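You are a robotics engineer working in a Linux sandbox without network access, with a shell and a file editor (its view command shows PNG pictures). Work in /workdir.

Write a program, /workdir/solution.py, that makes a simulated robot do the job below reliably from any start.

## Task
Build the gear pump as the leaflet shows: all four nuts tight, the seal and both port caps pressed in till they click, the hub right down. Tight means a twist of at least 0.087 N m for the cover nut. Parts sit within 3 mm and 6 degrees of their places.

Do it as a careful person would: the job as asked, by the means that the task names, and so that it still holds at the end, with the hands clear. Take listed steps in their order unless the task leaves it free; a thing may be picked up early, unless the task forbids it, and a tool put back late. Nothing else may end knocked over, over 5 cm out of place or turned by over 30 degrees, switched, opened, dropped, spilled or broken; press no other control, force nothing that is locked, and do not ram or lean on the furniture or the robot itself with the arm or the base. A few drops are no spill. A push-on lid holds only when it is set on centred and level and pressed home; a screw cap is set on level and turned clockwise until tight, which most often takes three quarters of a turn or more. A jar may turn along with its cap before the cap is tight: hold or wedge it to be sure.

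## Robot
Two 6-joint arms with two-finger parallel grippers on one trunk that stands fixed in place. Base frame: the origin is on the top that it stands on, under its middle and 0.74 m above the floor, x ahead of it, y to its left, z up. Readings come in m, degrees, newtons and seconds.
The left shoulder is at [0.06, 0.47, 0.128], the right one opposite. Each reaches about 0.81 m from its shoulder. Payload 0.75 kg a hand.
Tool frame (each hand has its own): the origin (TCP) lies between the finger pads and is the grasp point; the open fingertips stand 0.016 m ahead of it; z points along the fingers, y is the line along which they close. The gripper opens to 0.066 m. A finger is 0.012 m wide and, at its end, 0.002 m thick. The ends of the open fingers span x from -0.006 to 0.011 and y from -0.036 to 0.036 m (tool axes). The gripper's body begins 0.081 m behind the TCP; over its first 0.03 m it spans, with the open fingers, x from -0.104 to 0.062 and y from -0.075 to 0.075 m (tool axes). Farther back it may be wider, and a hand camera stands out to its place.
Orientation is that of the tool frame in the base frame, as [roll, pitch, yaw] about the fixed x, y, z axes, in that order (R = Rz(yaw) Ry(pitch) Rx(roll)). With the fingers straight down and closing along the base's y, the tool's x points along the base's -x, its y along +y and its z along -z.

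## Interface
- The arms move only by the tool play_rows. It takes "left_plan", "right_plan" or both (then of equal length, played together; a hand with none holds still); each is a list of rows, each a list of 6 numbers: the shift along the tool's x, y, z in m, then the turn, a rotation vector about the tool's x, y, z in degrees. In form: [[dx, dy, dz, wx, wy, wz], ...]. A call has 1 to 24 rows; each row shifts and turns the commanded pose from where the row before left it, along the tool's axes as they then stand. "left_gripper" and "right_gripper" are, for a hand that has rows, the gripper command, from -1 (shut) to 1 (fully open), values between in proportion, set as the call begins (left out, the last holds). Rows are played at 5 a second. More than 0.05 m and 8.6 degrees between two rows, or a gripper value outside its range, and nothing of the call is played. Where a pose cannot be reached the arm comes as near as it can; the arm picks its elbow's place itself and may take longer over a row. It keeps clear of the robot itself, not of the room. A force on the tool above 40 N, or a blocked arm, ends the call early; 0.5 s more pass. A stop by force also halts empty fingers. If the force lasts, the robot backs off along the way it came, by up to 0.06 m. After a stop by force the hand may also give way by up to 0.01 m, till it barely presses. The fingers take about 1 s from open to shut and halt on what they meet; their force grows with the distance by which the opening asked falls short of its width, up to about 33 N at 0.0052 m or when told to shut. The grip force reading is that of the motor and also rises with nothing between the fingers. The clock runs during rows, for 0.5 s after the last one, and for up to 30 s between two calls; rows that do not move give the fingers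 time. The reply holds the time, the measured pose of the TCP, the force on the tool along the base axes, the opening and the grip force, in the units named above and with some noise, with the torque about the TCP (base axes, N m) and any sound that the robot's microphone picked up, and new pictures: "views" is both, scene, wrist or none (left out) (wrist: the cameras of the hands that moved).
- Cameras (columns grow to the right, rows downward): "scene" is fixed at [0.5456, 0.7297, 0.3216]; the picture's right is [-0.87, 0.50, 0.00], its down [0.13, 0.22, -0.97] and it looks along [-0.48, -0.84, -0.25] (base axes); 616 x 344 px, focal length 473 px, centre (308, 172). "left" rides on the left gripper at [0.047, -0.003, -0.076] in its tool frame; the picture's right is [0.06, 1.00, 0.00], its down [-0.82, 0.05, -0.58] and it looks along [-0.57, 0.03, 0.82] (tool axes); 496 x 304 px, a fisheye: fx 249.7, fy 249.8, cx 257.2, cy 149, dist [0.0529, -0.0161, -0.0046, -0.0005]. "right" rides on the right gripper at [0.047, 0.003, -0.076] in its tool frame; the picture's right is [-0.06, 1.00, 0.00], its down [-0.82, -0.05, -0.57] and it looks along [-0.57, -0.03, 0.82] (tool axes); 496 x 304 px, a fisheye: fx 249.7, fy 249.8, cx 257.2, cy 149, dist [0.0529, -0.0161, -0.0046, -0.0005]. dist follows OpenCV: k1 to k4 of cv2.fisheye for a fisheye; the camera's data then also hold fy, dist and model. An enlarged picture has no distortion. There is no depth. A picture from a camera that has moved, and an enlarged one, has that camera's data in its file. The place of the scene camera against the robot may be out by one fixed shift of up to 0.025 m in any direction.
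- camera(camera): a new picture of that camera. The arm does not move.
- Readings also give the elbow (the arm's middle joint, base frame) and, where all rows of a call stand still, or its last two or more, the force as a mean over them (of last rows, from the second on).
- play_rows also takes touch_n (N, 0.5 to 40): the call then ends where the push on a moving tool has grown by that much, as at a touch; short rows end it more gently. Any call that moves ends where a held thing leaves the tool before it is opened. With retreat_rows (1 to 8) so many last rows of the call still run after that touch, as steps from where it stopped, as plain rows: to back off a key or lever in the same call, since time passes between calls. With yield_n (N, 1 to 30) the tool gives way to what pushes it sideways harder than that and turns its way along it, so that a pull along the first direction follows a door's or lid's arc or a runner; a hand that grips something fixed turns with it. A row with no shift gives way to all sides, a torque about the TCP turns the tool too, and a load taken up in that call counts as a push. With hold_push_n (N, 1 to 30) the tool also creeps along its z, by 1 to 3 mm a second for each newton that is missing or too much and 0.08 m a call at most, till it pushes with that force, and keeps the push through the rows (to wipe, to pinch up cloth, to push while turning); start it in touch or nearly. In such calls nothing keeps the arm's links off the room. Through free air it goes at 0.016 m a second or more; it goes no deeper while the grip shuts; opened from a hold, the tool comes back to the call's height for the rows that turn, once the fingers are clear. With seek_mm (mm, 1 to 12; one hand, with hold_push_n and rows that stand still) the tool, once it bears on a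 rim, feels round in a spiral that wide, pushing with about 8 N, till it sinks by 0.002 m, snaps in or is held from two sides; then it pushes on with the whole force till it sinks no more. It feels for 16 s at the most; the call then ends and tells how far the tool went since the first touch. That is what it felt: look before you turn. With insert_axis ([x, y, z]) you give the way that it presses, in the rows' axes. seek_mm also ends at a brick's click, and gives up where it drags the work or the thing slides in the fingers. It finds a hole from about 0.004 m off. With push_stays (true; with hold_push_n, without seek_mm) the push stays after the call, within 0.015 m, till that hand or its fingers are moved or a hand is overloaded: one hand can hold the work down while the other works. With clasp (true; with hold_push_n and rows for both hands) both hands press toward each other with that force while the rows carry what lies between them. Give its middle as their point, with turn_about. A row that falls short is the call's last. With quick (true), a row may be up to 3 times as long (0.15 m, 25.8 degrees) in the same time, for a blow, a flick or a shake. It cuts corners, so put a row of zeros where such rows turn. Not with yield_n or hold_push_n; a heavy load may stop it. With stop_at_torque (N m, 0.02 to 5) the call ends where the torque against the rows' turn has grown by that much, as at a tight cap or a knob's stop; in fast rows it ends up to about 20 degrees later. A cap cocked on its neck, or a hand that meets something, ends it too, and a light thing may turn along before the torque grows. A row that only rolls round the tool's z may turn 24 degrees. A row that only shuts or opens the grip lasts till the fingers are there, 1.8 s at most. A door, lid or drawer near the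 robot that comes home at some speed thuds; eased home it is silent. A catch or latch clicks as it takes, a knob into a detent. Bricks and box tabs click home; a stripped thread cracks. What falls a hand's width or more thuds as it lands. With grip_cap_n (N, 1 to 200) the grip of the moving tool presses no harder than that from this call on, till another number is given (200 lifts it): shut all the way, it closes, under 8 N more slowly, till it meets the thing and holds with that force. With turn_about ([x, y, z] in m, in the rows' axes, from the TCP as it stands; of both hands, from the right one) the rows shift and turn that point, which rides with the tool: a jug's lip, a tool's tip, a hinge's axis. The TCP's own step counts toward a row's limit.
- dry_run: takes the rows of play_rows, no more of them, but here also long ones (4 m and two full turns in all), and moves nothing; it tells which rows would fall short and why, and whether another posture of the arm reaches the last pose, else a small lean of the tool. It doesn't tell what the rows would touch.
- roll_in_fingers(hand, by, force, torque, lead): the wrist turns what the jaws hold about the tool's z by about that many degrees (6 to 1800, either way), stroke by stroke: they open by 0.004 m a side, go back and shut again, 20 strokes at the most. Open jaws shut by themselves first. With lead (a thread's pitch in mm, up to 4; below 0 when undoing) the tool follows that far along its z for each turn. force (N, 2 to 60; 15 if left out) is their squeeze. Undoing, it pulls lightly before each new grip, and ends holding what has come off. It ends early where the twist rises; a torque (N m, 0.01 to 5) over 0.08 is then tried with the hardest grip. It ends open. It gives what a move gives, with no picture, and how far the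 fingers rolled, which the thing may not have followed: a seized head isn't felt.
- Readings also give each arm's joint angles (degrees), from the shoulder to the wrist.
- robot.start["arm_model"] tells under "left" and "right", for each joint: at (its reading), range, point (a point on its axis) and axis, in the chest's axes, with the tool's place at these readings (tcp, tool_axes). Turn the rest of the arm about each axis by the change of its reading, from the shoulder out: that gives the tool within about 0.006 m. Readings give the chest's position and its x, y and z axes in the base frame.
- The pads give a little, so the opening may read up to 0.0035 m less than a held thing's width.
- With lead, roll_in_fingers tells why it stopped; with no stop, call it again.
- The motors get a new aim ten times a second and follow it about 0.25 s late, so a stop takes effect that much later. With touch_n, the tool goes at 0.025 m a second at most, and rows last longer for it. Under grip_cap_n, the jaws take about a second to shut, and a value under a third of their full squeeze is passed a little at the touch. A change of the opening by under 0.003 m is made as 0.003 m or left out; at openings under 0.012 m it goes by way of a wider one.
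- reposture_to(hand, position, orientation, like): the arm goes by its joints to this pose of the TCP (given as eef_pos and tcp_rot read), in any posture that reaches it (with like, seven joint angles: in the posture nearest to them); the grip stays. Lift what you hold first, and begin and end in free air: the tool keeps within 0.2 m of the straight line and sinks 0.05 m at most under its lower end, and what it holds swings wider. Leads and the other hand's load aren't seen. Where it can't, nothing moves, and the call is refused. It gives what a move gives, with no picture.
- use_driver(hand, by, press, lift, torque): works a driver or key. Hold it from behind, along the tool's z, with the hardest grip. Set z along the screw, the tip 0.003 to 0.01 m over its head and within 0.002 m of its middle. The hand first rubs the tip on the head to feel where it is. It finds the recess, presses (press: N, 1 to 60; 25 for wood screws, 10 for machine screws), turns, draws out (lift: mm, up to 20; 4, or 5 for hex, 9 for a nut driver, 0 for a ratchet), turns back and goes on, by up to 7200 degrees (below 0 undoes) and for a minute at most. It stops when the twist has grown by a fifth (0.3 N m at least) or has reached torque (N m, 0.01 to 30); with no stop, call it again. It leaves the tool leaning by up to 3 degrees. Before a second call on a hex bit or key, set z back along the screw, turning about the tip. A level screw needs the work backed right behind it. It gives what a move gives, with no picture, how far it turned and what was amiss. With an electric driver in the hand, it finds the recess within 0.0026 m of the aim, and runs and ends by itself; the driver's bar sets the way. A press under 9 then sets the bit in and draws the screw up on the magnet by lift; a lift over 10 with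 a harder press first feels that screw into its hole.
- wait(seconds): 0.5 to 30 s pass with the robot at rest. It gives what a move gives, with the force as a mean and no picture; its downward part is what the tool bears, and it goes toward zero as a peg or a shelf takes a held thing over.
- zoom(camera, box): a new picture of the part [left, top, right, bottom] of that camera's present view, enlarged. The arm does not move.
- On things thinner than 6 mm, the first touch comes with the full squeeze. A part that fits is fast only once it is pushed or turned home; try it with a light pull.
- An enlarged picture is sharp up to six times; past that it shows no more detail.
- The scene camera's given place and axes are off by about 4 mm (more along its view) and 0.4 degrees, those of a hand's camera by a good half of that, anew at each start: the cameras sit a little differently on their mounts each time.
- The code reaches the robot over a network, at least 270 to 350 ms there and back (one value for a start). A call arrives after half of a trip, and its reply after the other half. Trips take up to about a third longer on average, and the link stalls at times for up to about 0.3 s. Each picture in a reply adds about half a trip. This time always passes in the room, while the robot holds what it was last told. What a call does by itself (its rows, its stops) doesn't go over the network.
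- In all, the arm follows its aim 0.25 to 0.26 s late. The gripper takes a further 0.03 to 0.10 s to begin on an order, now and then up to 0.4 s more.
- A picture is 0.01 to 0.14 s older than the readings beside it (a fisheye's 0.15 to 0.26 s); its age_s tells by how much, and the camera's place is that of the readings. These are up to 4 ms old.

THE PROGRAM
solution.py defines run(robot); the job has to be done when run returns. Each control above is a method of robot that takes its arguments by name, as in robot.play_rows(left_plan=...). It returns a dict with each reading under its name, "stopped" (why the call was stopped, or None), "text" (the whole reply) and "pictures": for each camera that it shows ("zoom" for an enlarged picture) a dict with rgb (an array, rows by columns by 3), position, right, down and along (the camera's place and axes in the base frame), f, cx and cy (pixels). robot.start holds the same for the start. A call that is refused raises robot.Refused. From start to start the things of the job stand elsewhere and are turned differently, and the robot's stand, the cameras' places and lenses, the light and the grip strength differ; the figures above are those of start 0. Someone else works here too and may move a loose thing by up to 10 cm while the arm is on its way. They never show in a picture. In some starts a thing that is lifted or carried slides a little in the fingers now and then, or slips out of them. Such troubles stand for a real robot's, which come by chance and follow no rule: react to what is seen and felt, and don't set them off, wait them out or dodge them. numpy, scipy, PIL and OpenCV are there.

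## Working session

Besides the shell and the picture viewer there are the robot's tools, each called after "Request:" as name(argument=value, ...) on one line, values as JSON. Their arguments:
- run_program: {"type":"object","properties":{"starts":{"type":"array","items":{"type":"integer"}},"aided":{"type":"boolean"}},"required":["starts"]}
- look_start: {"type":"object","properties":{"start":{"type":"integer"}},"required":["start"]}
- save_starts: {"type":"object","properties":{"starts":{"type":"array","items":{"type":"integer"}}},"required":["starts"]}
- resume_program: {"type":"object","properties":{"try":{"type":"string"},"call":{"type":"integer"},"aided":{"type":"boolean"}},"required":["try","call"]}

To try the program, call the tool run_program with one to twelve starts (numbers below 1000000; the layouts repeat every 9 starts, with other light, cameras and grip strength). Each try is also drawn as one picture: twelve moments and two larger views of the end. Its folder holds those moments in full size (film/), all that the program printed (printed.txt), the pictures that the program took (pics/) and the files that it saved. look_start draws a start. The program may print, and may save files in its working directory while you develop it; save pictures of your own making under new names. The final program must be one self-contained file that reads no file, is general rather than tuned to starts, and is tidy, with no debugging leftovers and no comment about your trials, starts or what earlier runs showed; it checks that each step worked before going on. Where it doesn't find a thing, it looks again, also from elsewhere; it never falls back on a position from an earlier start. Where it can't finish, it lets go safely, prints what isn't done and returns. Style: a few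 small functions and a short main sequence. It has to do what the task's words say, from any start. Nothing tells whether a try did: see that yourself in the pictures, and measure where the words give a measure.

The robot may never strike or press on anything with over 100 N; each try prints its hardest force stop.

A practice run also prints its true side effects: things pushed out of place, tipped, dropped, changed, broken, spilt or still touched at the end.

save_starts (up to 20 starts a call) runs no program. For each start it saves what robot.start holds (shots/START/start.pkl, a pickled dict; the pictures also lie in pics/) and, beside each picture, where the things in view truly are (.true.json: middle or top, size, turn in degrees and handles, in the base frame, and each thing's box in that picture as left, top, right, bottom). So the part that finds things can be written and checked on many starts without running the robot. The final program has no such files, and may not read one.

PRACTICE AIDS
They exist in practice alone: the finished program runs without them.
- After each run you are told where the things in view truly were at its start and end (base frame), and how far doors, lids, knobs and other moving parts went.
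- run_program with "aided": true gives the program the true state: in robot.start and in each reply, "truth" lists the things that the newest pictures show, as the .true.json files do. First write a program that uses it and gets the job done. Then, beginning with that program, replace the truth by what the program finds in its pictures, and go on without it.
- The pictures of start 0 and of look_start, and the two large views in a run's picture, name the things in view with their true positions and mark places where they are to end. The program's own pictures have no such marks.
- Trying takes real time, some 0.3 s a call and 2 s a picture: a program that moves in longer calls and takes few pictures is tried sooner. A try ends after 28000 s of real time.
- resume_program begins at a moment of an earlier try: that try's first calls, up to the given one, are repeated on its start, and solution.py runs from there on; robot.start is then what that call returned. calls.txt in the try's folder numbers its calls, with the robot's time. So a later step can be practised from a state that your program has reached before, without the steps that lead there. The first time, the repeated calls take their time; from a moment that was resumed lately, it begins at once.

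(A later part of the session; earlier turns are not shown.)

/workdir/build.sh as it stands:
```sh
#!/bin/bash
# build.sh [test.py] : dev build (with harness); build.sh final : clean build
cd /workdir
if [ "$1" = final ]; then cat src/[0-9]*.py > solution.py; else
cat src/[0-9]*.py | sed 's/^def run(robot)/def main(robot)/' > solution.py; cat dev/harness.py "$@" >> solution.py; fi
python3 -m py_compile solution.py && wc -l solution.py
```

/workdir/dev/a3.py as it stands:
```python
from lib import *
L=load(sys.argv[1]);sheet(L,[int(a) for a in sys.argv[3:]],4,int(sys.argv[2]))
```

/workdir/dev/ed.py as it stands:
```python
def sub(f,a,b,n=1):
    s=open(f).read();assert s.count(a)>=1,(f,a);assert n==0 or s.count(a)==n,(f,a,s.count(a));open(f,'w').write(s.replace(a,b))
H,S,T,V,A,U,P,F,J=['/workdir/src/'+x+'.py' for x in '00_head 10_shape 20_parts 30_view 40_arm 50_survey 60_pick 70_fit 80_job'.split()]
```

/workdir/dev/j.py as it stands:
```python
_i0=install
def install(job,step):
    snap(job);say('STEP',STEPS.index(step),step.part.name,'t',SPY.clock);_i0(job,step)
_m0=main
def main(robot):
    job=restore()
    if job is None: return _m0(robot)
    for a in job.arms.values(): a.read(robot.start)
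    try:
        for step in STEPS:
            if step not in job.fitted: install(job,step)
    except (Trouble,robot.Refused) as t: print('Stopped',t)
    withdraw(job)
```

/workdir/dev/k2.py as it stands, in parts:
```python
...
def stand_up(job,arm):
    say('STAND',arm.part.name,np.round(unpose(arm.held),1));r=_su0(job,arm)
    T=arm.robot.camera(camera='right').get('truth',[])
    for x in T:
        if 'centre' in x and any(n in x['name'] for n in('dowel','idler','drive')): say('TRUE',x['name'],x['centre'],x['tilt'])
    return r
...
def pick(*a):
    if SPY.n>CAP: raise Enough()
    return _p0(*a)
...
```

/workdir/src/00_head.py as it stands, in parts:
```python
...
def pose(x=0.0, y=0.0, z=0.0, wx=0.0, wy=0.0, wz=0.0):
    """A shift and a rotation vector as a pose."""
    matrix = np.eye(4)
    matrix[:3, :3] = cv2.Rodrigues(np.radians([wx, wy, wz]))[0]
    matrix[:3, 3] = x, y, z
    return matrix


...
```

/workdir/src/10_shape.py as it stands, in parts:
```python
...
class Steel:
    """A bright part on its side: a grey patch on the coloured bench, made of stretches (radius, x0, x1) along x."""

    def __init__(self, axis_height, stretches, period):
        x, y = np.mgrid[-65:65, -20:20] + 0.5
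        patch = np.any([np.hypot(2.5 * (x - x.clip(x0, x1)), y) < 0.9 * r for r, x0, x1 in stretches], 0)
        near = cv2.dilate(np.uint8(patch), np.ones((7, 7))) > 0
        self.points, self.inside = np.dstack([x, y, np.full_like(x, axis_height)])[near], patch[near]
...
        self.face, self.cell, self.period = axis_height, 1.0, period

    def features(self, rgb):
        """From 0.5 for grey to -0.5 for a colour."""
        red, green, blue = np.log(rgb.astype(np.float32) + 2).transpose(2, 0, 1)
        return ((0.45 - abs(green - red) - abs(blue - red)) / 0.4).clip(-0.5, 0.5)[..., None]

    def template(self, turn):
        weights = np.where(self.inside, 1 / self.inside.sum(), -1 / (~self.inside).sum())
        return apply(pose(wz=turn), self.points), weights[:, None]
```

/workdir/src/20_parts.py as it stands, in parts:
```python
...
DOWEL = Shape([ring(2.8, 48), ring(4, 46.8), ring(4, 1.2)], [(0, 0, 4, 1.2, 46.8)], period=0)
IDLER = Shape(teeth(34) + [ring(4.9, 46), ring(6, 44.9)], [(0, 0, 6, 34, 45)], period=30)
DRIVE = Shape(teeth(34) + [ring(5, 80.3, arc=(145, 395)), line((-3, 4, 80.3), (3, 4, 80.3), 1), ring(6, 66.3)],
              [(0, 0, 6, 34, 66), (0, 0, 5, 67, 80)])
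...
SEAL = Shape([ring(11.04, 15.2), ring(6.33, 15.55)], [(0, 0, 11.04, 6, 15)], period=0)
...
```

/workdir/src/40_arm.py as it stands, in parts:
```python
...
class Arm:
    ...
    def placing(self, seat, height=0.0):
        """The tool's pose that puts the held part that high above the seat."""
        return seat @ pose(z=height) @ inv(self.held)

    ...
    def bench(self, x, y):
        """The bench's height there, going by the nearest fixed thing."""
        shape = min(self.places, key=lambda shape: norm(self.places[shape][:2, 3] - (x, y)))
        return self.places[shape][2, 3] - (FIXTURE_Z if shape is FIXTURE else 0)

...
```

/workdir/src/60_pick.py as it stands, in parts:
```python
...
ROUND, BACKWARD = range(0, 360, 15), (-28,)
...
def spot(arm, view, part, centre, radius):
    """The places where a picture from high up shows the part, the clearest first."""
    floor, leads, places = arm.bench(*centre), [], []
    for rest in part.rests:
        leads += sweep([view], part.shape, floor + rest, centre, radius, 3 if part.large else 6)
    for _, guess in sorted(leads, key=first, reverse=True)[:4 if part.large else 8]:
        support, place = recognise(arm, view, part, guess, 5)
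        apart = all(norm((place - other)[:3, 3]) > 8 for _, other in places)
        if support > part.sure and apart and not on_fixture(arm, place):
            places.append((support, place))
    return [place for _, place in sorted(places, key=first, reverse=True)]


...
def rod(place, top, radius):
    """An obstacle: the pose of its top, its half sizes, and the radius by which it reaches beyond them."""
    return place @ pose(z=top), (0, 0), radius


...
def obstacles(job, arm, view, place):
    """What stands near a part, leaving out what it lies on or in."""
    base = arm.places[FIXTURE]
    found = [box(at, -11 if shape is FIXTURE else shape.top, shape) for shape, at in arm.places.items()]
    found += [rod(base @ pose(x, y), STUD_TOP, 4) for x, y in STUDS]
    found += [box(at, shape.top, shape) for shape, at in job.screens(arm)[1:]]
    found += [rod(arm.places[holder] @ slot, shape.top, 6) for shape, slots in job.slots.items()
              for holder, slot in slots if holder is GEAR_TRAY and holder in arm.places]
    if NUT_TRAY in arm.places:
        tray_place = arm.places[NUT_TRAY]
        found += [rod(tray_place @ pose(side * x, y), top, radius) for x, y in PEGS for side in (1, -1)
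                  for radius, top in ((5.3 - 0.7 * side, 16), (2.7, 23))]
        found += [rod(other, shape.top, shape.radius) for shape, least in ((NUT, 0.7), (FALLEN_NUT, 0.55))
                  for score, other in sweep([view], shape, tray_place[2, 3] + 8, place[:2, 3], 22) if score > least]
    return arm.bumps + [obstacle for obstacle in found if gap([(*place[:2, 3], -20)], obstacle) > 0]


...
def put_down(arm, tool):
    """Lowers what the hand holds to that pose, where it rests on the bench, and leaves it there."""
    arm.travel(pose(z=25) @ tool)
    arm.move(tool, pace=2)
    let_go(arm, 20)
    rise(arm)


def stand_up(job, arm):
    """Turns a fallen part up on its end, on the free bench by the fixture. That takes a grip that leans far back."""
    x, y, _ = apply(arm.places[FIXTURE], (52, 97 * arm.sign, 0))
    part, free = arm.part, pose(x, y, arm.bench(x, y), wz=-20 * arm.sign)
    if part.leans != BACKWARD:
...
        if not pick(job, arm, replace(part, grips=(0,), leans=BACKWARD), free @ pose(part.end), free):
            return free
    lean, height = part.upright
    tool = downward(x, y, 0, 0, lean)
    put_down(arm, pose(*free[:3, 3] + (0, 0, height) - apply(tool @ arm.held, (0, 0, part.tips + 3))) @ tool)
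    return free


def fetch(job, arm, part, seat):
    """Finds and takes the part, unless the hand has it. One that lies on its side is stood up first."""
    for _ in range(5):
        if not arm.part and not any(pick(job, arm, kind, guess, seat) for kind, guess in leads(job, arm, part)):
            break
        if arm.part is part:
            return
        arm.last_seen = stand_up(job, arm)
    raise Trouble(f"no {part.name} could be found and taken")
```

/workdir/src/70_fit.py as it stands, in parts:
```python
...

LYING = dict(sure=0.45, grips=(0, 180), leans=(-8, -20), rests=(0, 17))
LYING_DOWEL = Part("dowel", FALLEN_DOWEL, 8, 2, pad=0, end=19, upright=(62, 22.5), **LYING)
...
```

Request:
run_program(starts=[1,2,3,5,7,8], aided=true)

```text
start 1: the program ran to its end; ended at 774 s after 343 calls; force stops 0; side effects: none; picture: runs/032_start1/film.png
truly, at the start (base frame, m): drive gear middle [0.069, -0.275, 0.045], turned 90.0 degrees; idler gear middle [0.069, -0.21, 0.027], turned 90.0 degrees; dowel pin middle [0.02, -0.242, 0.028], turned 90.0 degrees; wear plate middle [0.174, -0.298, 0.018], turned 89.0 degrees; dowel pin middle [0.02, -0.178, 0.028], turned 90.0 degrees; wear plate middle [0.169, -0.169, 0.018], turned 88.0 degrees; thick washer middle [0.123, 0.171, 0.018], turned 90.0 degrees; thick washer middle [0.123, 0.217, 0.018], turned 90.0 degrees; thick washer middle [0.123, 0.263, 0.018], turned 90.0 degrees; thick washer middle [0.123, 0.309, 0.018], turned 90.0 degrees; gear case middle [0.29, -0.146, 0.01], turned 102.0 degrees; front cover middle [-0.026, 0.144, 0.01], turned 88.0 degrees; coupling hub middle [0.079, 0.271, 0.011], turned 116.0 degrees; cover nut middle [0.139, 0.173, 0.013], turned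 98.0 degrees; cover nut middle [0.167, 0.217, 0.021], turned 90.0 degrees; cover nut middle [0.158, 0.243, 0.013], turned 88.0 degrees
truly, at the end (base frame, m): drive gear middle [0.115, 0.002, 0.062], turned 121.0 degrees; idler gear middle [0.115, 0.029, 0.044], turned 135.0 degrees; dowel pin middle [0.135, 0.015, 0.04], turned -58.0 degrees; wear plate middle [0.174, -0.298, 0.018], turned 89.0 degrees; dowel pin middle [0.02, -0.178, 0.028], turned 90.0 degrees; wear plate middle [0.169, -0.17, 0.018], turned 89.0 degrees; thick washer middle [0.123, 0.171, 0.018], turned 90.0 degrees; thick washer middle [0.123, 0.217, 0.018], turned 90.0 degrees; thick washer middle [0.123, 0.263, 0.018], turned 90.0 degrees; thick washer middle [0.123, 0.309, 0.018], turned 90.0 degrees; gear case middle [0.29, -0.146, 0.01], turned 102.0 degrees; front cover middle [-0.026, 0.144, 0.01], turned 88.0 degrees; coupling hub middle [0.079, 0.271, 0.011], turned 116.0 degrees; cover nut middle [0.139, 0.173, 0.013], turned 98.0 degrees; cover nut middle [0.167, 0.217, 0.021], turned 90.0 degrees; cover nut middle [0.158, 0.243, 0.013], turned 88.0 degrees
[43] the right arm had to stop: the dowel slipped out; trying again
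[151] the right arm had to stop: the drive gear slipped out; trying again
[259] the right arm had to stop: the idler gear slipped out; trying again
calls 343 clock 774.2 real 628

start 2: the program ran to its end; ended at 1356 s after 481 calls; force stops 0; side effects: gear drive on the floor; picture: runs/032_start2/film.png
truly, at the start (base frame, m): drive gear middle [0.069, -0.275, 0.045], turned 90.0 degrees; idler gear middle [0.069, -0.21, 0.027], turned 90.0 degrees; dowel pin middle [0.02, -0.242, 0.028], turned 90.0 degrees; wear plate middle [0.17, -0.299, 0.018], turned 90.0 degrees; wear plate middle [0.164, -0.168, 0.018], turned 85.0 degrees; thick washer middle [0.123, 0.171, 0.018], turned 90.0 degrees; thick washer middle [0.123, 0.217, 0.018], turned 90.0 degrees; thick washer middle [0.123, 0.263, 0.018], turned 90.0 degrees; thick washer middle [0.123, 0.309, 0.018], turned 90.0 degrees; gear case middle [0.267, -0.21, 0.01], turned 97.0 degrees; front cover middle [-0.014, 0.212, 0.01], turned 118.0 degrees; coupling hub middle [0.074, 0.294, 0.011], turned 80.0 degrees; cover nut middle [0.177, 0.192, 0.013], turned 92.0 degrees; cover nut middle [0.157, 0.235, 0.013], turned 83.0 degrees; cover nut middle [0.171, 0.281, 0.013], turned 104.0 degrees; cover nut middle [0.182, 0.308, 0.013], turned 89.0 degrees
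truly, at the end (base frame, m): drive gear middle [0.575, -0.48, -0.725], turned -170.0 degrees; idler gear middle [0.069, -0.21, 0.027], turned 90.0 degrees; wear plate middle [0.17, -0.299, 0.018], turned 90.0 degrees; dowel pin middle [0.02, -0.178, 0.028], turned 90.0 degrees; wear plate middle [0.164, -0.168, 0.018], turned 85.0 degrees; thick washer middle [0.123, 0.171, 0.018], turned 90.0 degrees; thick washer middle [0.123, 0.217, 0.018], turned 90.0 degrees; thick washer middle [0.123, 0.263, 0.018], turned 90.0 degrees; thick washer middle [0.123, 0.309, 0.018], turned 90.0 degrees; gear case middle [0.311, -0.296, 0.01], turned 93.0 degrees; front cover middle [-0.014, 0.212, 0.01], turned 118.0 degrees; coupling hub middle [0.074, 0.294, 0.011], turned 80.0 degrees; cover nut middle [0.177, 0.192, 0.013], turned 92.0 degrees; cover nut middle [0.157, 0.235, 0.013], turned 83.0 degrees; cover nut middle [0.171, 0.281, 0.013], turned 104.0 degrees; cover nut middle [0.182, 0.308, 0.013], turned 89.0 degrees
[44] the right arm had to stop: the dowel slipped out; trying again
[97] the right arm had to stop: the drive gear slipped out; trying again
[248] no drive gear could be found and taken; trying again
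[398] no drive gear could be found and taken; trying again
d, guess, seat) for kind, guess in leads(job, arm, part)):
                                ~~~~^^^^^^^^^^^^^^^^^^^^^^^^^^^^^
  File "solution.py", line 1473, in pick
    if SPY.n>CAP: raise Enough()
                  ^^^^^^^^^^^^^^
<run_path>.Enough

calls 481 clock 1354.7 real 1386

start 3: the program ran to its end; ended at 716 s after 330 calls; force stops 0; side effects: none; picture: runs/032_start3/film.png
truly, at the start (base frame, m): drive gear middle [0.069, -0.275, 0.045], turned 90.0 degrees; idler gear middle [0.069, -0.21, 0.027], turned 90.0 degrees; dowel pin middle [0.02, -0.242, 0.028], turned 90.0 degrees; wear plate middle [0.17, -0.299, 0.018], turned 90.0 degrees; dowel pin middle [0.02, -0.178, 0.028], turned 90.0 degrees; wear plate middle [0.157, -0.184, 0.017], turned 89.0 degrees; thick washer middle [0.123, 0.171, 0.018], turned 90.0 degrees; thick washer middle [0.123, 0.217, 0.018], turned 90.0 degrees; thick washer middle [0.123, 0.263, 0.018], turned 90.0 degrees; thick washer middle [0.123, 0.309, 0.018], turned 90.0 degrees; gear case middle [0.248, -0.118, 0.01], turned 99.0 degrees; front cover middle [-0.039, 0.118, 0.01], turned 65.0 degrees; coupling hub middle [0.081, 0.215, 0.011], turned 98.0 degrees; cover nut middle [0.157, 0.167, 0.013], turned 80.0 degrees; cover nut middle [0.166, 0.232, 0.013], turned -20.0 degrees; cover nut middle [0.171, 0.247, 0.013], turned -34.0 degrees
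truly, at the end (base frame, m): drive gear middle [0.115, 0.001, 0.062], turned 62.0 degrees; idler gear middle [0.115, 0.028, 0.044], turned -77.0 degrees; dowel pin middle [-0.024, -0.372, 0.004], turned 94.0 degrees; wear plate middle [0.171, -0.3, 0.018], turned 91.0 degrees; dowel pin middle [0.135, 0.015, 0.04], turned 89.0 degrees; wear plate middle [0.156, -0.184, 0.016], turned 89.0 degrees; thick washer middle [0.123, 0.171, 0.018], turned 90.0 degrees; thick washer middle [0.123, 0.217, 0.018], turned 90.0 degrees; thick washer middle [0.123, 0.263, 0.018], turned 90.0 degrees; thick washer middle [0.123, 0.309, 0.018], turned 90.0 degrees; gear case middle [0.248, -0.118, 0.01], turned 99.0 degrees; front cover middle [-0.039, 0.118, 0.01], turned 65.0 degrees; coupling hub middle [0.081, 0.215, 0.011], turned 98.0 degrees; cover nut middle [0.157, 0.167, 0.013], turned 80.0 degrees; cover nut middle [0.166, 0.232, 0.013], turned -20.0 degrees; cover nut middle [0.171, 0.247, 0.013], turned -34.0 degrees
[43] the right arm had to stop: the dowel slipped out; trying again
[143] the right arm had to stop: the drive gear slipped out; trying again
[247] the right arm had to stop: the idler gear slipped out; trying again
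calls 330 clock 715.4 real 614

start 5: the program ran to its end; ended at 1092 s after 492 calls; force stops 0; side effects: none; picture: runs/032_start5/film.png
truly, at the start (base frame, m): drive gear middle [0.069, -0.275, 0.045], turned 90.0 degrees; idler gear middle [0.069, -0.21, 0.027], turned 90.0 degrees; dowel pin middle [0.02, -0.242, 0.028], turned 90.0 degrees; wear plate middle [0.17, -0.299, 0.018], turned 90.0 degrees; dowel pin middle [0.02, -0.178, 0.028], turned 90.0 degrees; wear plate middle [0.179, -0.17, 0.018], turned 92.0 degrees; thick washer middle [0.123, 0.171, 0.018], turned 90.0 degrees; thick washer middle [0.123, 0.217, 0.018], turned 90.0 degrees; thick washer middle [0.123, 0.263, 0.018], turned 90.0 degrees; thick washer middle [0.123, 0.309, 0.018], turned 90.0 degrees; gear case middle [0.274, -0.197, 0.01], turned 96.0 degrees; front cover middle [0.012, 0.148, 0.01], turned 69.0 degrees; coupling hub middle [0.001, 0.334, 0.011], turned 100.0 degrees; cover nut middle [0.158, 0.178, 0.013], turned 104.0 degrees; cover nut middle [0.172, 0.23, 0.013], turned 78.0 degrees; cover nut middle [0.158, 0.259, 0.013], turned 84.0 degrees
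truly, at the end (base frame, m): drive gear middle [0.115, 0.001, 0.062], turned 150.0 degrees; idler gear middle [0.144, -0.227, 0.021], turned -128.0 degrees; dowel pin middle [0.135, 0.015, 0.04], turned 121.0 degrees; wear plate middle [0.172, -0.299, 0.018], turned 90.0 degrees; dowel pin middle [0.02, -0.178, 0.028], turned 90.0 degrees; wear plate middle [0.179, -0.17, 0.018], turned 92.0 degrees; thick washer middle [0.123, 0.171, 0.018], turned 90.0 degrees; thick washer middle [0.123, 0.217, 0.018], turned 90.0 degrees; thick washer middle [0.123, 0.263, 0.018], turned 90.0 degrees; thick washer middle [0.123, 0.309, 0.018], turned 90.0 degrees; gear case middle [0.275, -0.197, 0.01], turned 98.0 degrees; front cover middle [0.012, 0.148, 0.01], turned 69.0 degrees; coupling hub middle [0.001, 0.334, 0.011], turned 100.0 degrees; cover nut middle [0.158, 0.178, 0.013], turned 104.0 degrees; cover nut middle [0.172, 0.23, 0.013], turned 78.0 degrees; cover nut middle [0.158, 0.259, 0.013], turned 84.0 degrees
[44] the right arm had to stop: the dowel slipped out; trying again
[234] the right arm had to stop: the drive gear slipped out; trying again
[484] the right arm had to stop: the idler gear slipped out; trying again
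d, guess, seat) for kind, guess in leads(job, arm, part)):
                                ~~~~^^^^^^^^^^^^^^^^^^^^^^^^^^^^^
  File "solution.py", line 1473, in pick
    if SPY.n>CAP: raise Enough()
                  ^^^^^^^^^^^^^^
<run_path>.Enough

calls 492 clock 1091.4 real 935

start 7: the program ran to its end; ended at 434 s after 196 calls; force stops 4, the hardest at 43 N; side effects: none; picture: runs/032_start7/film.png
truly, at the start (base frame, m): drive gear middle [0.069, -0.275, 0.045], turned 90.0 degrees; idler gear middle [0.069, -0.21, 0.027], turned 90.0 degrees; dowel pin middle [0.02, -0.242, 0.028], turned 90.0 degrees; wear plate middle [0.162, -0.295, 0.018], turned 92.0 degrees; dowel pin middle [0.02, -0.178, 0.028], turned 90.0 degrees; wear plate middle [0.17, -0.171, 0.018], turned 90.0 degrees; thick washer middle [0.123, 0.171, 0.018], turned 90.0 degrees; thick washer middle [0.123, 0.217, 0.018], turned 90.0 degrees; thick washer middle [0.123, 0.263, 0.018], turned 90.0 degrees; thick washer middle [0.123, 0.309, 0.018], turned 90.0 degrees; gear case middle [0.257, -0.138, 0.01], turned 75.0 degrees; front cover middle [-0.006, 0.215, 0.01], turned 106.0 degrees; coupling hub middle [0.074, 0.269, 0.011], turned 90.0 degrees; cover nut middle [0.175, 0.184, 0.013], turned 105.0 degrees; cover nut middle [0.154, 0.213, 0.013], turned 88.0 degrees; cover nut middle [0.178, 0.241, 0.013], turned 91.0 degrees
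truly, at the end (base frame, m): drive gear middle [0.069, -0.275, 0.045], turned 91.0 degrees; idler gear middle [0.069, -0.21, 0.027], turned 75.0 degrees; dowel pin middle [0.042, -0.215, 0.02], turned 150.0 degrees; wear plate middle [0.162, -0.295, 0.018], turned 92.0 degrees; dowel pin middle [0.037, -0.17, 0.02], turned 115.0 degrees; wear plate middle [0.17, -0.171, 0.018], turned 90.0 degrees; thick washer middle [0.123, 0.171, 0.018], turned 90.0 degrees; thick washer middle [0.123, 0.217, 0.018], turned 90.0 degrees; thick washer middle [0.123, 0.263, 0.018], turned 90.0 degrees; thick washer middle [0.123, 0.309, 0.018], turned 90.0 degrees; gear case middle [0.257, -0.138, 0.01], turned 75.0 degrees; front cover middle [-0.006, 0.215, 0.01], turned 106.0 degrees; coupling hub middle [0.074, 0.269, 0.011], turned 90.0 degrees; cover nut middle [0.175, 0.184, 0.013], turned 105.0 degrees; cover nut middle [0.154, 0.213, 0.013], turned 88.0 degrees; cover nut middle [0.178, 0.241, 0.013], turned 91.0 degrees
[43] the right arm had to stop: the dowel slipped out; trying again
[85] the right arm had to stop: stopped in row 8 (right hand): the force on the tool passed its limit at 41 N (the readings are from after the stop); the commanded pose is now the measured one; trying again
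[99] the right arm had to stop: stopped in row 7 (right hand): the force on the tool passed its limit at 42 N (the readings are from after the stop); the commanded pose is now the measured one; trying again
[113] the right arm had to stop: stopped in row 7 (right hand): the force on the tool passed its limit at 42 N (the readings are from after the stop); the commanded pose is now the measured one; trying again
[191] the right arm had to stop: stopped in row 3 (right hand): the force on the tool passed its limit at 43 N (the readings are from after the stop); the commanded pose is now the measured one; trying again
[196] FAILED the dowel could not be fitted
calls 196 clock 433.7 real 369

start 8: the program ran to its end; ended at 1001 s after 484 calls; force stops 0; side effects: none; picture: runs/032_start8/film.png
truly, at the start (base frame, m): drive gear middle [0.069, -0.275, 0.045], turned 90.0 degrees; idler gear middle [0.069, -0.21, 0.027], turned 90.0 degrees; dowel pin middle [0.02, -0.242, 0.028], turned 90.0 degrees; wear plate middle [0.17, -0.299, 0.018], turned 90.0 degrees; dowel pin middle [0.02, -0.178, 0.028], turned 90.0 degrees; wear plate middle [0.167, -0.169, 0.018], turned 92.0 degrees; thick washer middle [0.123, 0.171, 0.018], turned 90.0 degrees; thick washer middle [0.123, 0.217, 0.018], turned 90.0 degrees; thick washer middle [0.123, 0.263, 0.018], turned 90.0 degrees; thick washer middle [0.123, 0.309, 0.018], turned 90.0 degrees; gear case middle [0.26, -0.227, 0.01], turned 63.0 degrees; front cover middle [0.014, 0.181, 0.01], turned 92.0 degrees; coupling hub middle [0.066, 0.318, 0.011], turned 60.0 degrees; cover nut middle [0.167, 0.171, 0.021], turned 90.0 degrees; cover nut middle [0.169, 0.233, 0.013], turned 88.0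 degrees; cover nut middle [0.172, 0.277, 0.013], turned 92.0 degrees
truly, at the end (base frame, m): drive gear middle [0.069, -0.275, 0.045], turned 90.0 degrees; idler gear middle [0.069, -0.21, 0.027], turned 90.0 degrees; dowel pin middle [0.184, -0.234, 0.01], turned -82.0 degrees; wear plate middle [0.17, -0.301, 0.018], turned 91.0 degrees; dowel pin middle [0.02, -0.178, 0.028], turned 90.0 degrees; wear plate middle [0.167, -0.169, 0.018], turned 92.0 degrees; thick washer middle [0.123, 0.171, 0.018], turned 90.0 degrees; thick washer middle [0.123, 0.217, 0.018], turned 90.0 degrees; thick washer middle [0.123, 0.263, 0.018], turned 90.0 degrees; thick washer middle [0.123, 0.309, 0.018], turned 90.0 degrees; gear case middle [0.275, -0.19, 0.01], turned 61.0 degrees; front cover middle [0.014, 0.181, 0.01], turned 92.0 degrees; coupling hub middle [0.066, 0.318, 0.011], turned 60.0 degrees; cover nut middle [0.167, 0.171, 0.021], turned 90.0 degrees; cover nut middle [0.169, 0.233, 0.013], turned 88.0 degrees; cover nut middle [0.172, 0.277, 0.013], turned 92.0 degrees
[43] the right arm had to stop: the dowel slipped out; trying again
d, guess, seat) for kind, guess in leads(job, arm, part)):
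                                ~~~~^^^^^^^^^^^^^^^^^^^^^^^^^^^^^
  File "solution.py", line 1473, in pick
    if SPY.n>CAP: raise Enough()
                  ^^^^^^^^^^^^^^
<run_path>.Enough

calls 484 clock 1001.2 real 715
```

```bash
cd /workdir; grep -v "search@\|# .* play_rows stops so far: ., the hardest at .. N$" runs/032_start7/trace.txt | grep -B12 "passed its limit.*|\||.*passed its limit" | grep -v "reach False" | cut -c1-125 | sed -n '1,14p;38,54p'; for s in 5 8; do grep -E "^(STAND|STEP|TROUBLE)|PICK|^TRUE" runs/032_start$s/trace.txt | grep -v "0.069, -0.2\|0.02, -0.178" | cut -c1-50 | uniq -c | tr '\n' ';' | sed 's/  PICK//g; s/TRUE//g; s/ \+/ /g'; echo; done
```

```text
  PICK dowel False
  77 t176.2 r mv [ 140.  -291.7  220. ] err [ 1.2  0.9 -0.4] [ 0.3 -0.2 -0.1] F [1.5, 2.6, 2.2] w 65.8 
  78 look f850
  SPOT DOWEL [  28. -242.] [] cpu 0.75
  SPOT FALLEN_DOWEL [  28. -242.] [[33.0, -203.0, -0.0], [39.0, -210.0, 17.0]] cpu 0.5
  79 reach True 7 [  43. -186.    2.] q [ 90.   6. 128.   4.  53.  27.]
  GRIP dowel (180, -8) clear 9.0 cpu 0.02
  80 t184.1 r mv [  42.7 -186.4   46.6] err [1.1 0.5 2.8] [ 0.3 -0.3 -0.3] F [0.4, 1.6, 12.3] w 65.8 
  81 look f628
  82 reach True 7 [  53. -194.    2.] q [ 85.  12. 122.   8.  65.  20.]
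  GRIP dowel (180, -20) clear -4.25 cpu 0.02
  83 t187.2 r mv [  52.7 -194.5   38.6] err [-20.5  14.5  11.3] [3.5 1.8 0.6] F [-13.6, 5.6, 17.2] w 17.9 
   # 84 play_rows stops so far: 1, the hardest at 41 N | stopped in row 8 (right hand): the force on the tool passed its limi
--
  110 reach True 7 [  53. -193.    2.] q [ 85.  12. 121.   8.  65.  20.]
  GRIP dowel (180, -20) clear -3.15 cpu 0.02
  111 t251.3 r mv [  53.4 -192.7   38.6] err [-21.5  13.   11.1] [3.4 2.  0.7] F [-13.8, 4.4, 18.3] w 17.6 
   # 112 play_rows stops so far: 3, the hardest at 42 N | stopped in row 7 (right hand): the force on the tool passed its lim
--
  PICK dowel False
  183 t407.9 r mv [ 140. -263.  220.] err [ 0.4 -2.6 -4.8] [-0.5 -0.1 -0.5] F [-0.6, -0.4, -3.3] w 66.1 
  184 look f853
  SPOT DOWEL [  40. -213.] [] cpu 0.75
  SPOT FALLEN_DOWEL [  40. -213.] [[34.0, -206.0, -0.0], [41.0, -210.0, 17.0], [31.0, -156.0, -0.0]] cpu 0.51
  185 reach True 7 [  43. -190.    2.] q [ 90.   5. 129.   4.  53.  27.]
  GRIP dowel (180, -8) clear 9.0 cpu 0.02
  186 t415.6 r mv [  43.5 -189.7   46.6] err [0.7 1.4 3.1] [ 0.7 -0.5 -0.1] F [0.8, 0.4, 17.8] w 66.1 
  187 look f628
  188 reach True 7 [  53. -195.    2.] q [ 85.  12. 122.   8.  65.  20.]
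  GRIP dowel (180, -20) clear -4.41 cpu 0.02
  189 t418.8 r mv [  53.4 -194.7   38.6] err [10.6 -1.5 10.9] [ 0.7 -1.4 -0.5] F [4.4, -15.8, 33.9] w 17.1 
 1 STEP 0 dowel t 63.5; 1 dowel True; 1 TROUBLE the right arm had to stop: the dowel slipp; 1 dowel True; 1 STAND dowel [ 17.7 0. 20.1 0. 171.9 -0. ]; 1 dowel True; 1 dowel pin [0.17, -0.081, 0.024] 0; 11 dowel False; 1 dowel True; 1 STEP 4 drive gear t 460.5; 1 drive gear True; 1 TROUBLE the right arm had to stop: the drive gear ; 25 drive gear False; 1 drive gear True; 1 STAND drive gear [ 2.9 0. 21.4 0. 172.2 -; 1 drive gear True; 1 drive gear [0.177, -0.082, 0.041] 0; 1 dowel pin [0.135, 0.015, 0.04] 0; 1 drive gear True; 1 STEP 5 idler gear t 1043.9; 1 idler gear True; 1 TROUBLE the right arm had to stop: the idler gear ;
 1 STEP 0 dowel t 63.6; 1 dowel True; 1 TROUBLE the right arm had to stop: the dowel slipp; 36 dowel False;
```

```bash
cd /workdir/dev; python3 a3.py 032_start7 250 $(grep " look f" ../runs/032_start7/trace.txt | awk '$1>43{print $1}' | head -14 | tail -8); cp /tmp/a.png /tmp/b.png; python3 a3.py 032_start8 250 $(grep " look f" ../runs/032_start8/trace.txt | awk '$1>43{print $1}' | head -8); python3 -c "
import cv2,numpy as np
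cv2.imwrite('/tmp/a.png',np.vstack([cv2.imread('/tmp/b.png'),cv2.imread('/tmp/a.png')]))"
```

```text
(no output)
```

View /tmp/a.png

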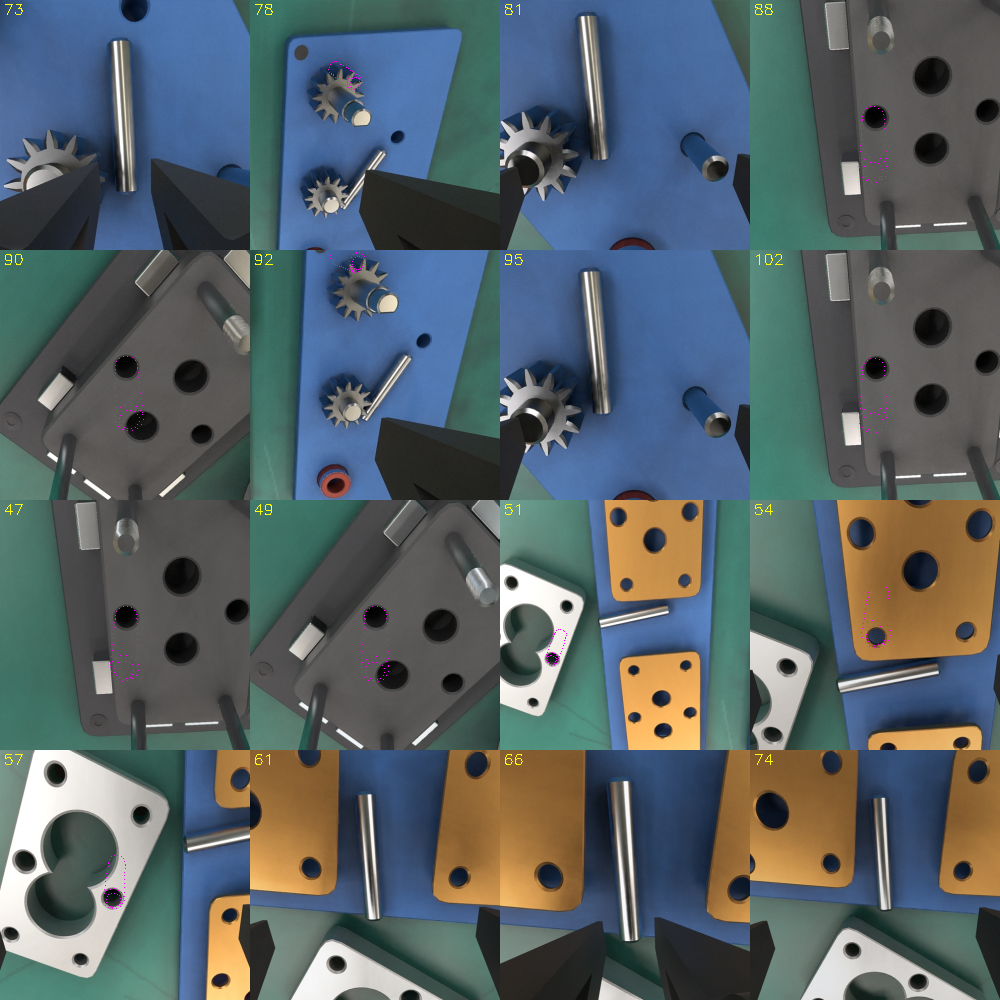

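```bash
cd /workdir/dev; cat > e6.py <<'E'
from ed import *
sub(S,'''        self.radius, self.top = norm(self.points[:, :2], axis=1).max(), max(2 * axis_height, 22)
        self.face, self.cell, self.period = axis_height, 1.0, period
''','''        self.radius = norm(self.points[:, :2], axis=1).max()
        self.face, self.period = axis_height, period
''')
sub(S,'''made of stretches (radius, x0, x1) along x."""
''','''made of stretches (radius, x0, x1) along x."""
    cell = 1.0
    top = 50.0      # it may lie among things that stand this high
''')
sub(P,'''    found += [rod(arm.places[holder] @ slot, shape.top, 6) for shape, slots in job.slots.items()
              for holder, slot in slots if holder is GEAR_TRAY and holder in arm.places]
''','''    if GEAR_TRAY in arm.places:
        found += [rod(arm.places[GEAR_TRAY] @ slot, top, radius) for shape in (DOWEL, DRIVE, IDLER, SEAL)
                  for _, slot in job.slots[shape] for top, radius in ((shape.top, 6), (shape.face, shape.radius))]
''')
sub(P,"apart = all(norm((place - other)[:3, 3]) > 8","apart = all(norm((place - other)[:3, 3]) > 5")
sub(F,"rests=(0, 17))","rests=(0, 6.5, 17))")
sub(P,'''    part, free = arm.part, pose(x, y, arm.bench(x, y), wz=-20 * arm.sign)
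    if part.leans != BACKWARD:
        put_down(arm, arm.placing(free @ pose(part.end, 0, 4, wy=-4)))
        if not pick(job, arm, replace(part, grips=(0,), leans=BACKWARD), free @ pose(part.end), free):
            return free
''','''    part, free = arm.part, pose(x, y, arm.bench(x, y))
    if part.leans != BACKWARD:
        lying = free @ pose(wz=-20 * arm.sign) @ pose(part.end)
        put_down(arm, arm.placing(lying @ pose(z=4, wy=-4)))
        if not pick(job, arm, replace(part, grips=(0,), leans=BACKWARD), lying, free):
            return free
''')
sub(P,'''        arm.last_seen = stand_up(job, arm)
''','''        arm.last_seen = stand_up(job, arm)
        pick(job, arm, part, arm.last_seen, seat)
''')
E
python3 e6.py; cd ..; grep -v "search@" runs/032_start5/trace.txt | awk '/^STEP 4/{c=1} /^STAND drive/{c=0} c' | grep -E "SPOT FALLEN|grip|PICK" | sed 's/  PICK drive gear False/F/; s/  SPOT FALLEN_DRIVE//; s/\.0//g' | cut -c1-140 | tr '\n' ' ' | cut -c1-2200
```

```text
  228 grip 0 -> w 11 f 33.5 [  67.7 -269.5   53.2]   PICK drive gear True   235 grip 18 -> w 18 f 0 [ 129.  -269.5  167. ]  [ 130. -273.] [] cpu 1.83  [ 110 -280] [[165, -297, 17], [177, -241, 17]] cpu 1.9 F F  [ 110 -280] [[164, -295, 17], [180, -240, 17]] cpu 21 F F  [ 110 -280] [[165, -297, 17]] cpu 22 F  [ 230 -280] [[224, -273, 0], [227, -279, 17], [197, -309, 17]] cpu 27 F   290 grip 0 -> w 0 f 23.5 [ 253.2 -267.9   22.5]   291 grip 19 -> w 19 f 0.1 [ 252.1 -269.2   20.7] F F  [ 230 -280] [[254, -275, 17]] cpu 29   308 grip 0 -> w 0 f 25.8 [ 253.  -269.    21.8]   309 grip 19 -> w 19 f 0.2 [ 252.9 -269.1   21.7] F  [ 230 -280] [[254, -275, 17]] cpu 26   323 grip 0 -> w 0 f 25.6 [ 253.8 -269.5   22.3]   324 grip 19 -> w 19 f 0 [ 253.2 -270.3   21.2] F  [ 110 -160] [] cpu 28  [ 110 -400] []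 cpu 27 F  [ -10 -280] [[53, -162, 0], [65, -171, 17], [65, -241, 17]] cpu 22 F F F F F  [ -10 -280] [[53, -161, 0], [51, -174, 17], [70, -229, 0]] cpu 24 F F F F F  [ -10 -280] [[54, -162, 0], [68, -172, 17], [71, -229, 0]] cpu 2.16 F F F  [ 230 -160] [] cpu 29  [ 230 -400] [[259, -281, 17], [260, -274, 0]] cpu 1.94   393 grip 0 -> w 0 f 26.1 [ 253.3 -268.8   21.1]   394 grip 19 -> w 19 f 0 [ 253.  -268.7   21.1] F   406 grip 0 -> w 10.9 f 33 [ 249.2 -262.7    5. ]   PICK drive gear True 
```

```bash
cd /workdir/dev; cat > e7.py <<'E'
from ed import *
sub(P,"reverse=True)[:4 if part.large else 8]:","reverse=True)[:4 if part.large else 12]:")
sub(P,"radius, 3 if part.large else 6)","radius, 3 if part.large else 5)")
E
python3 e7.py; cd ..; sed -i 's/^CAP=480/CAP=450/' dev/k2.py; ./build.sh dev/j.py dev/k2.py
```

```text
1480 solution.py
```

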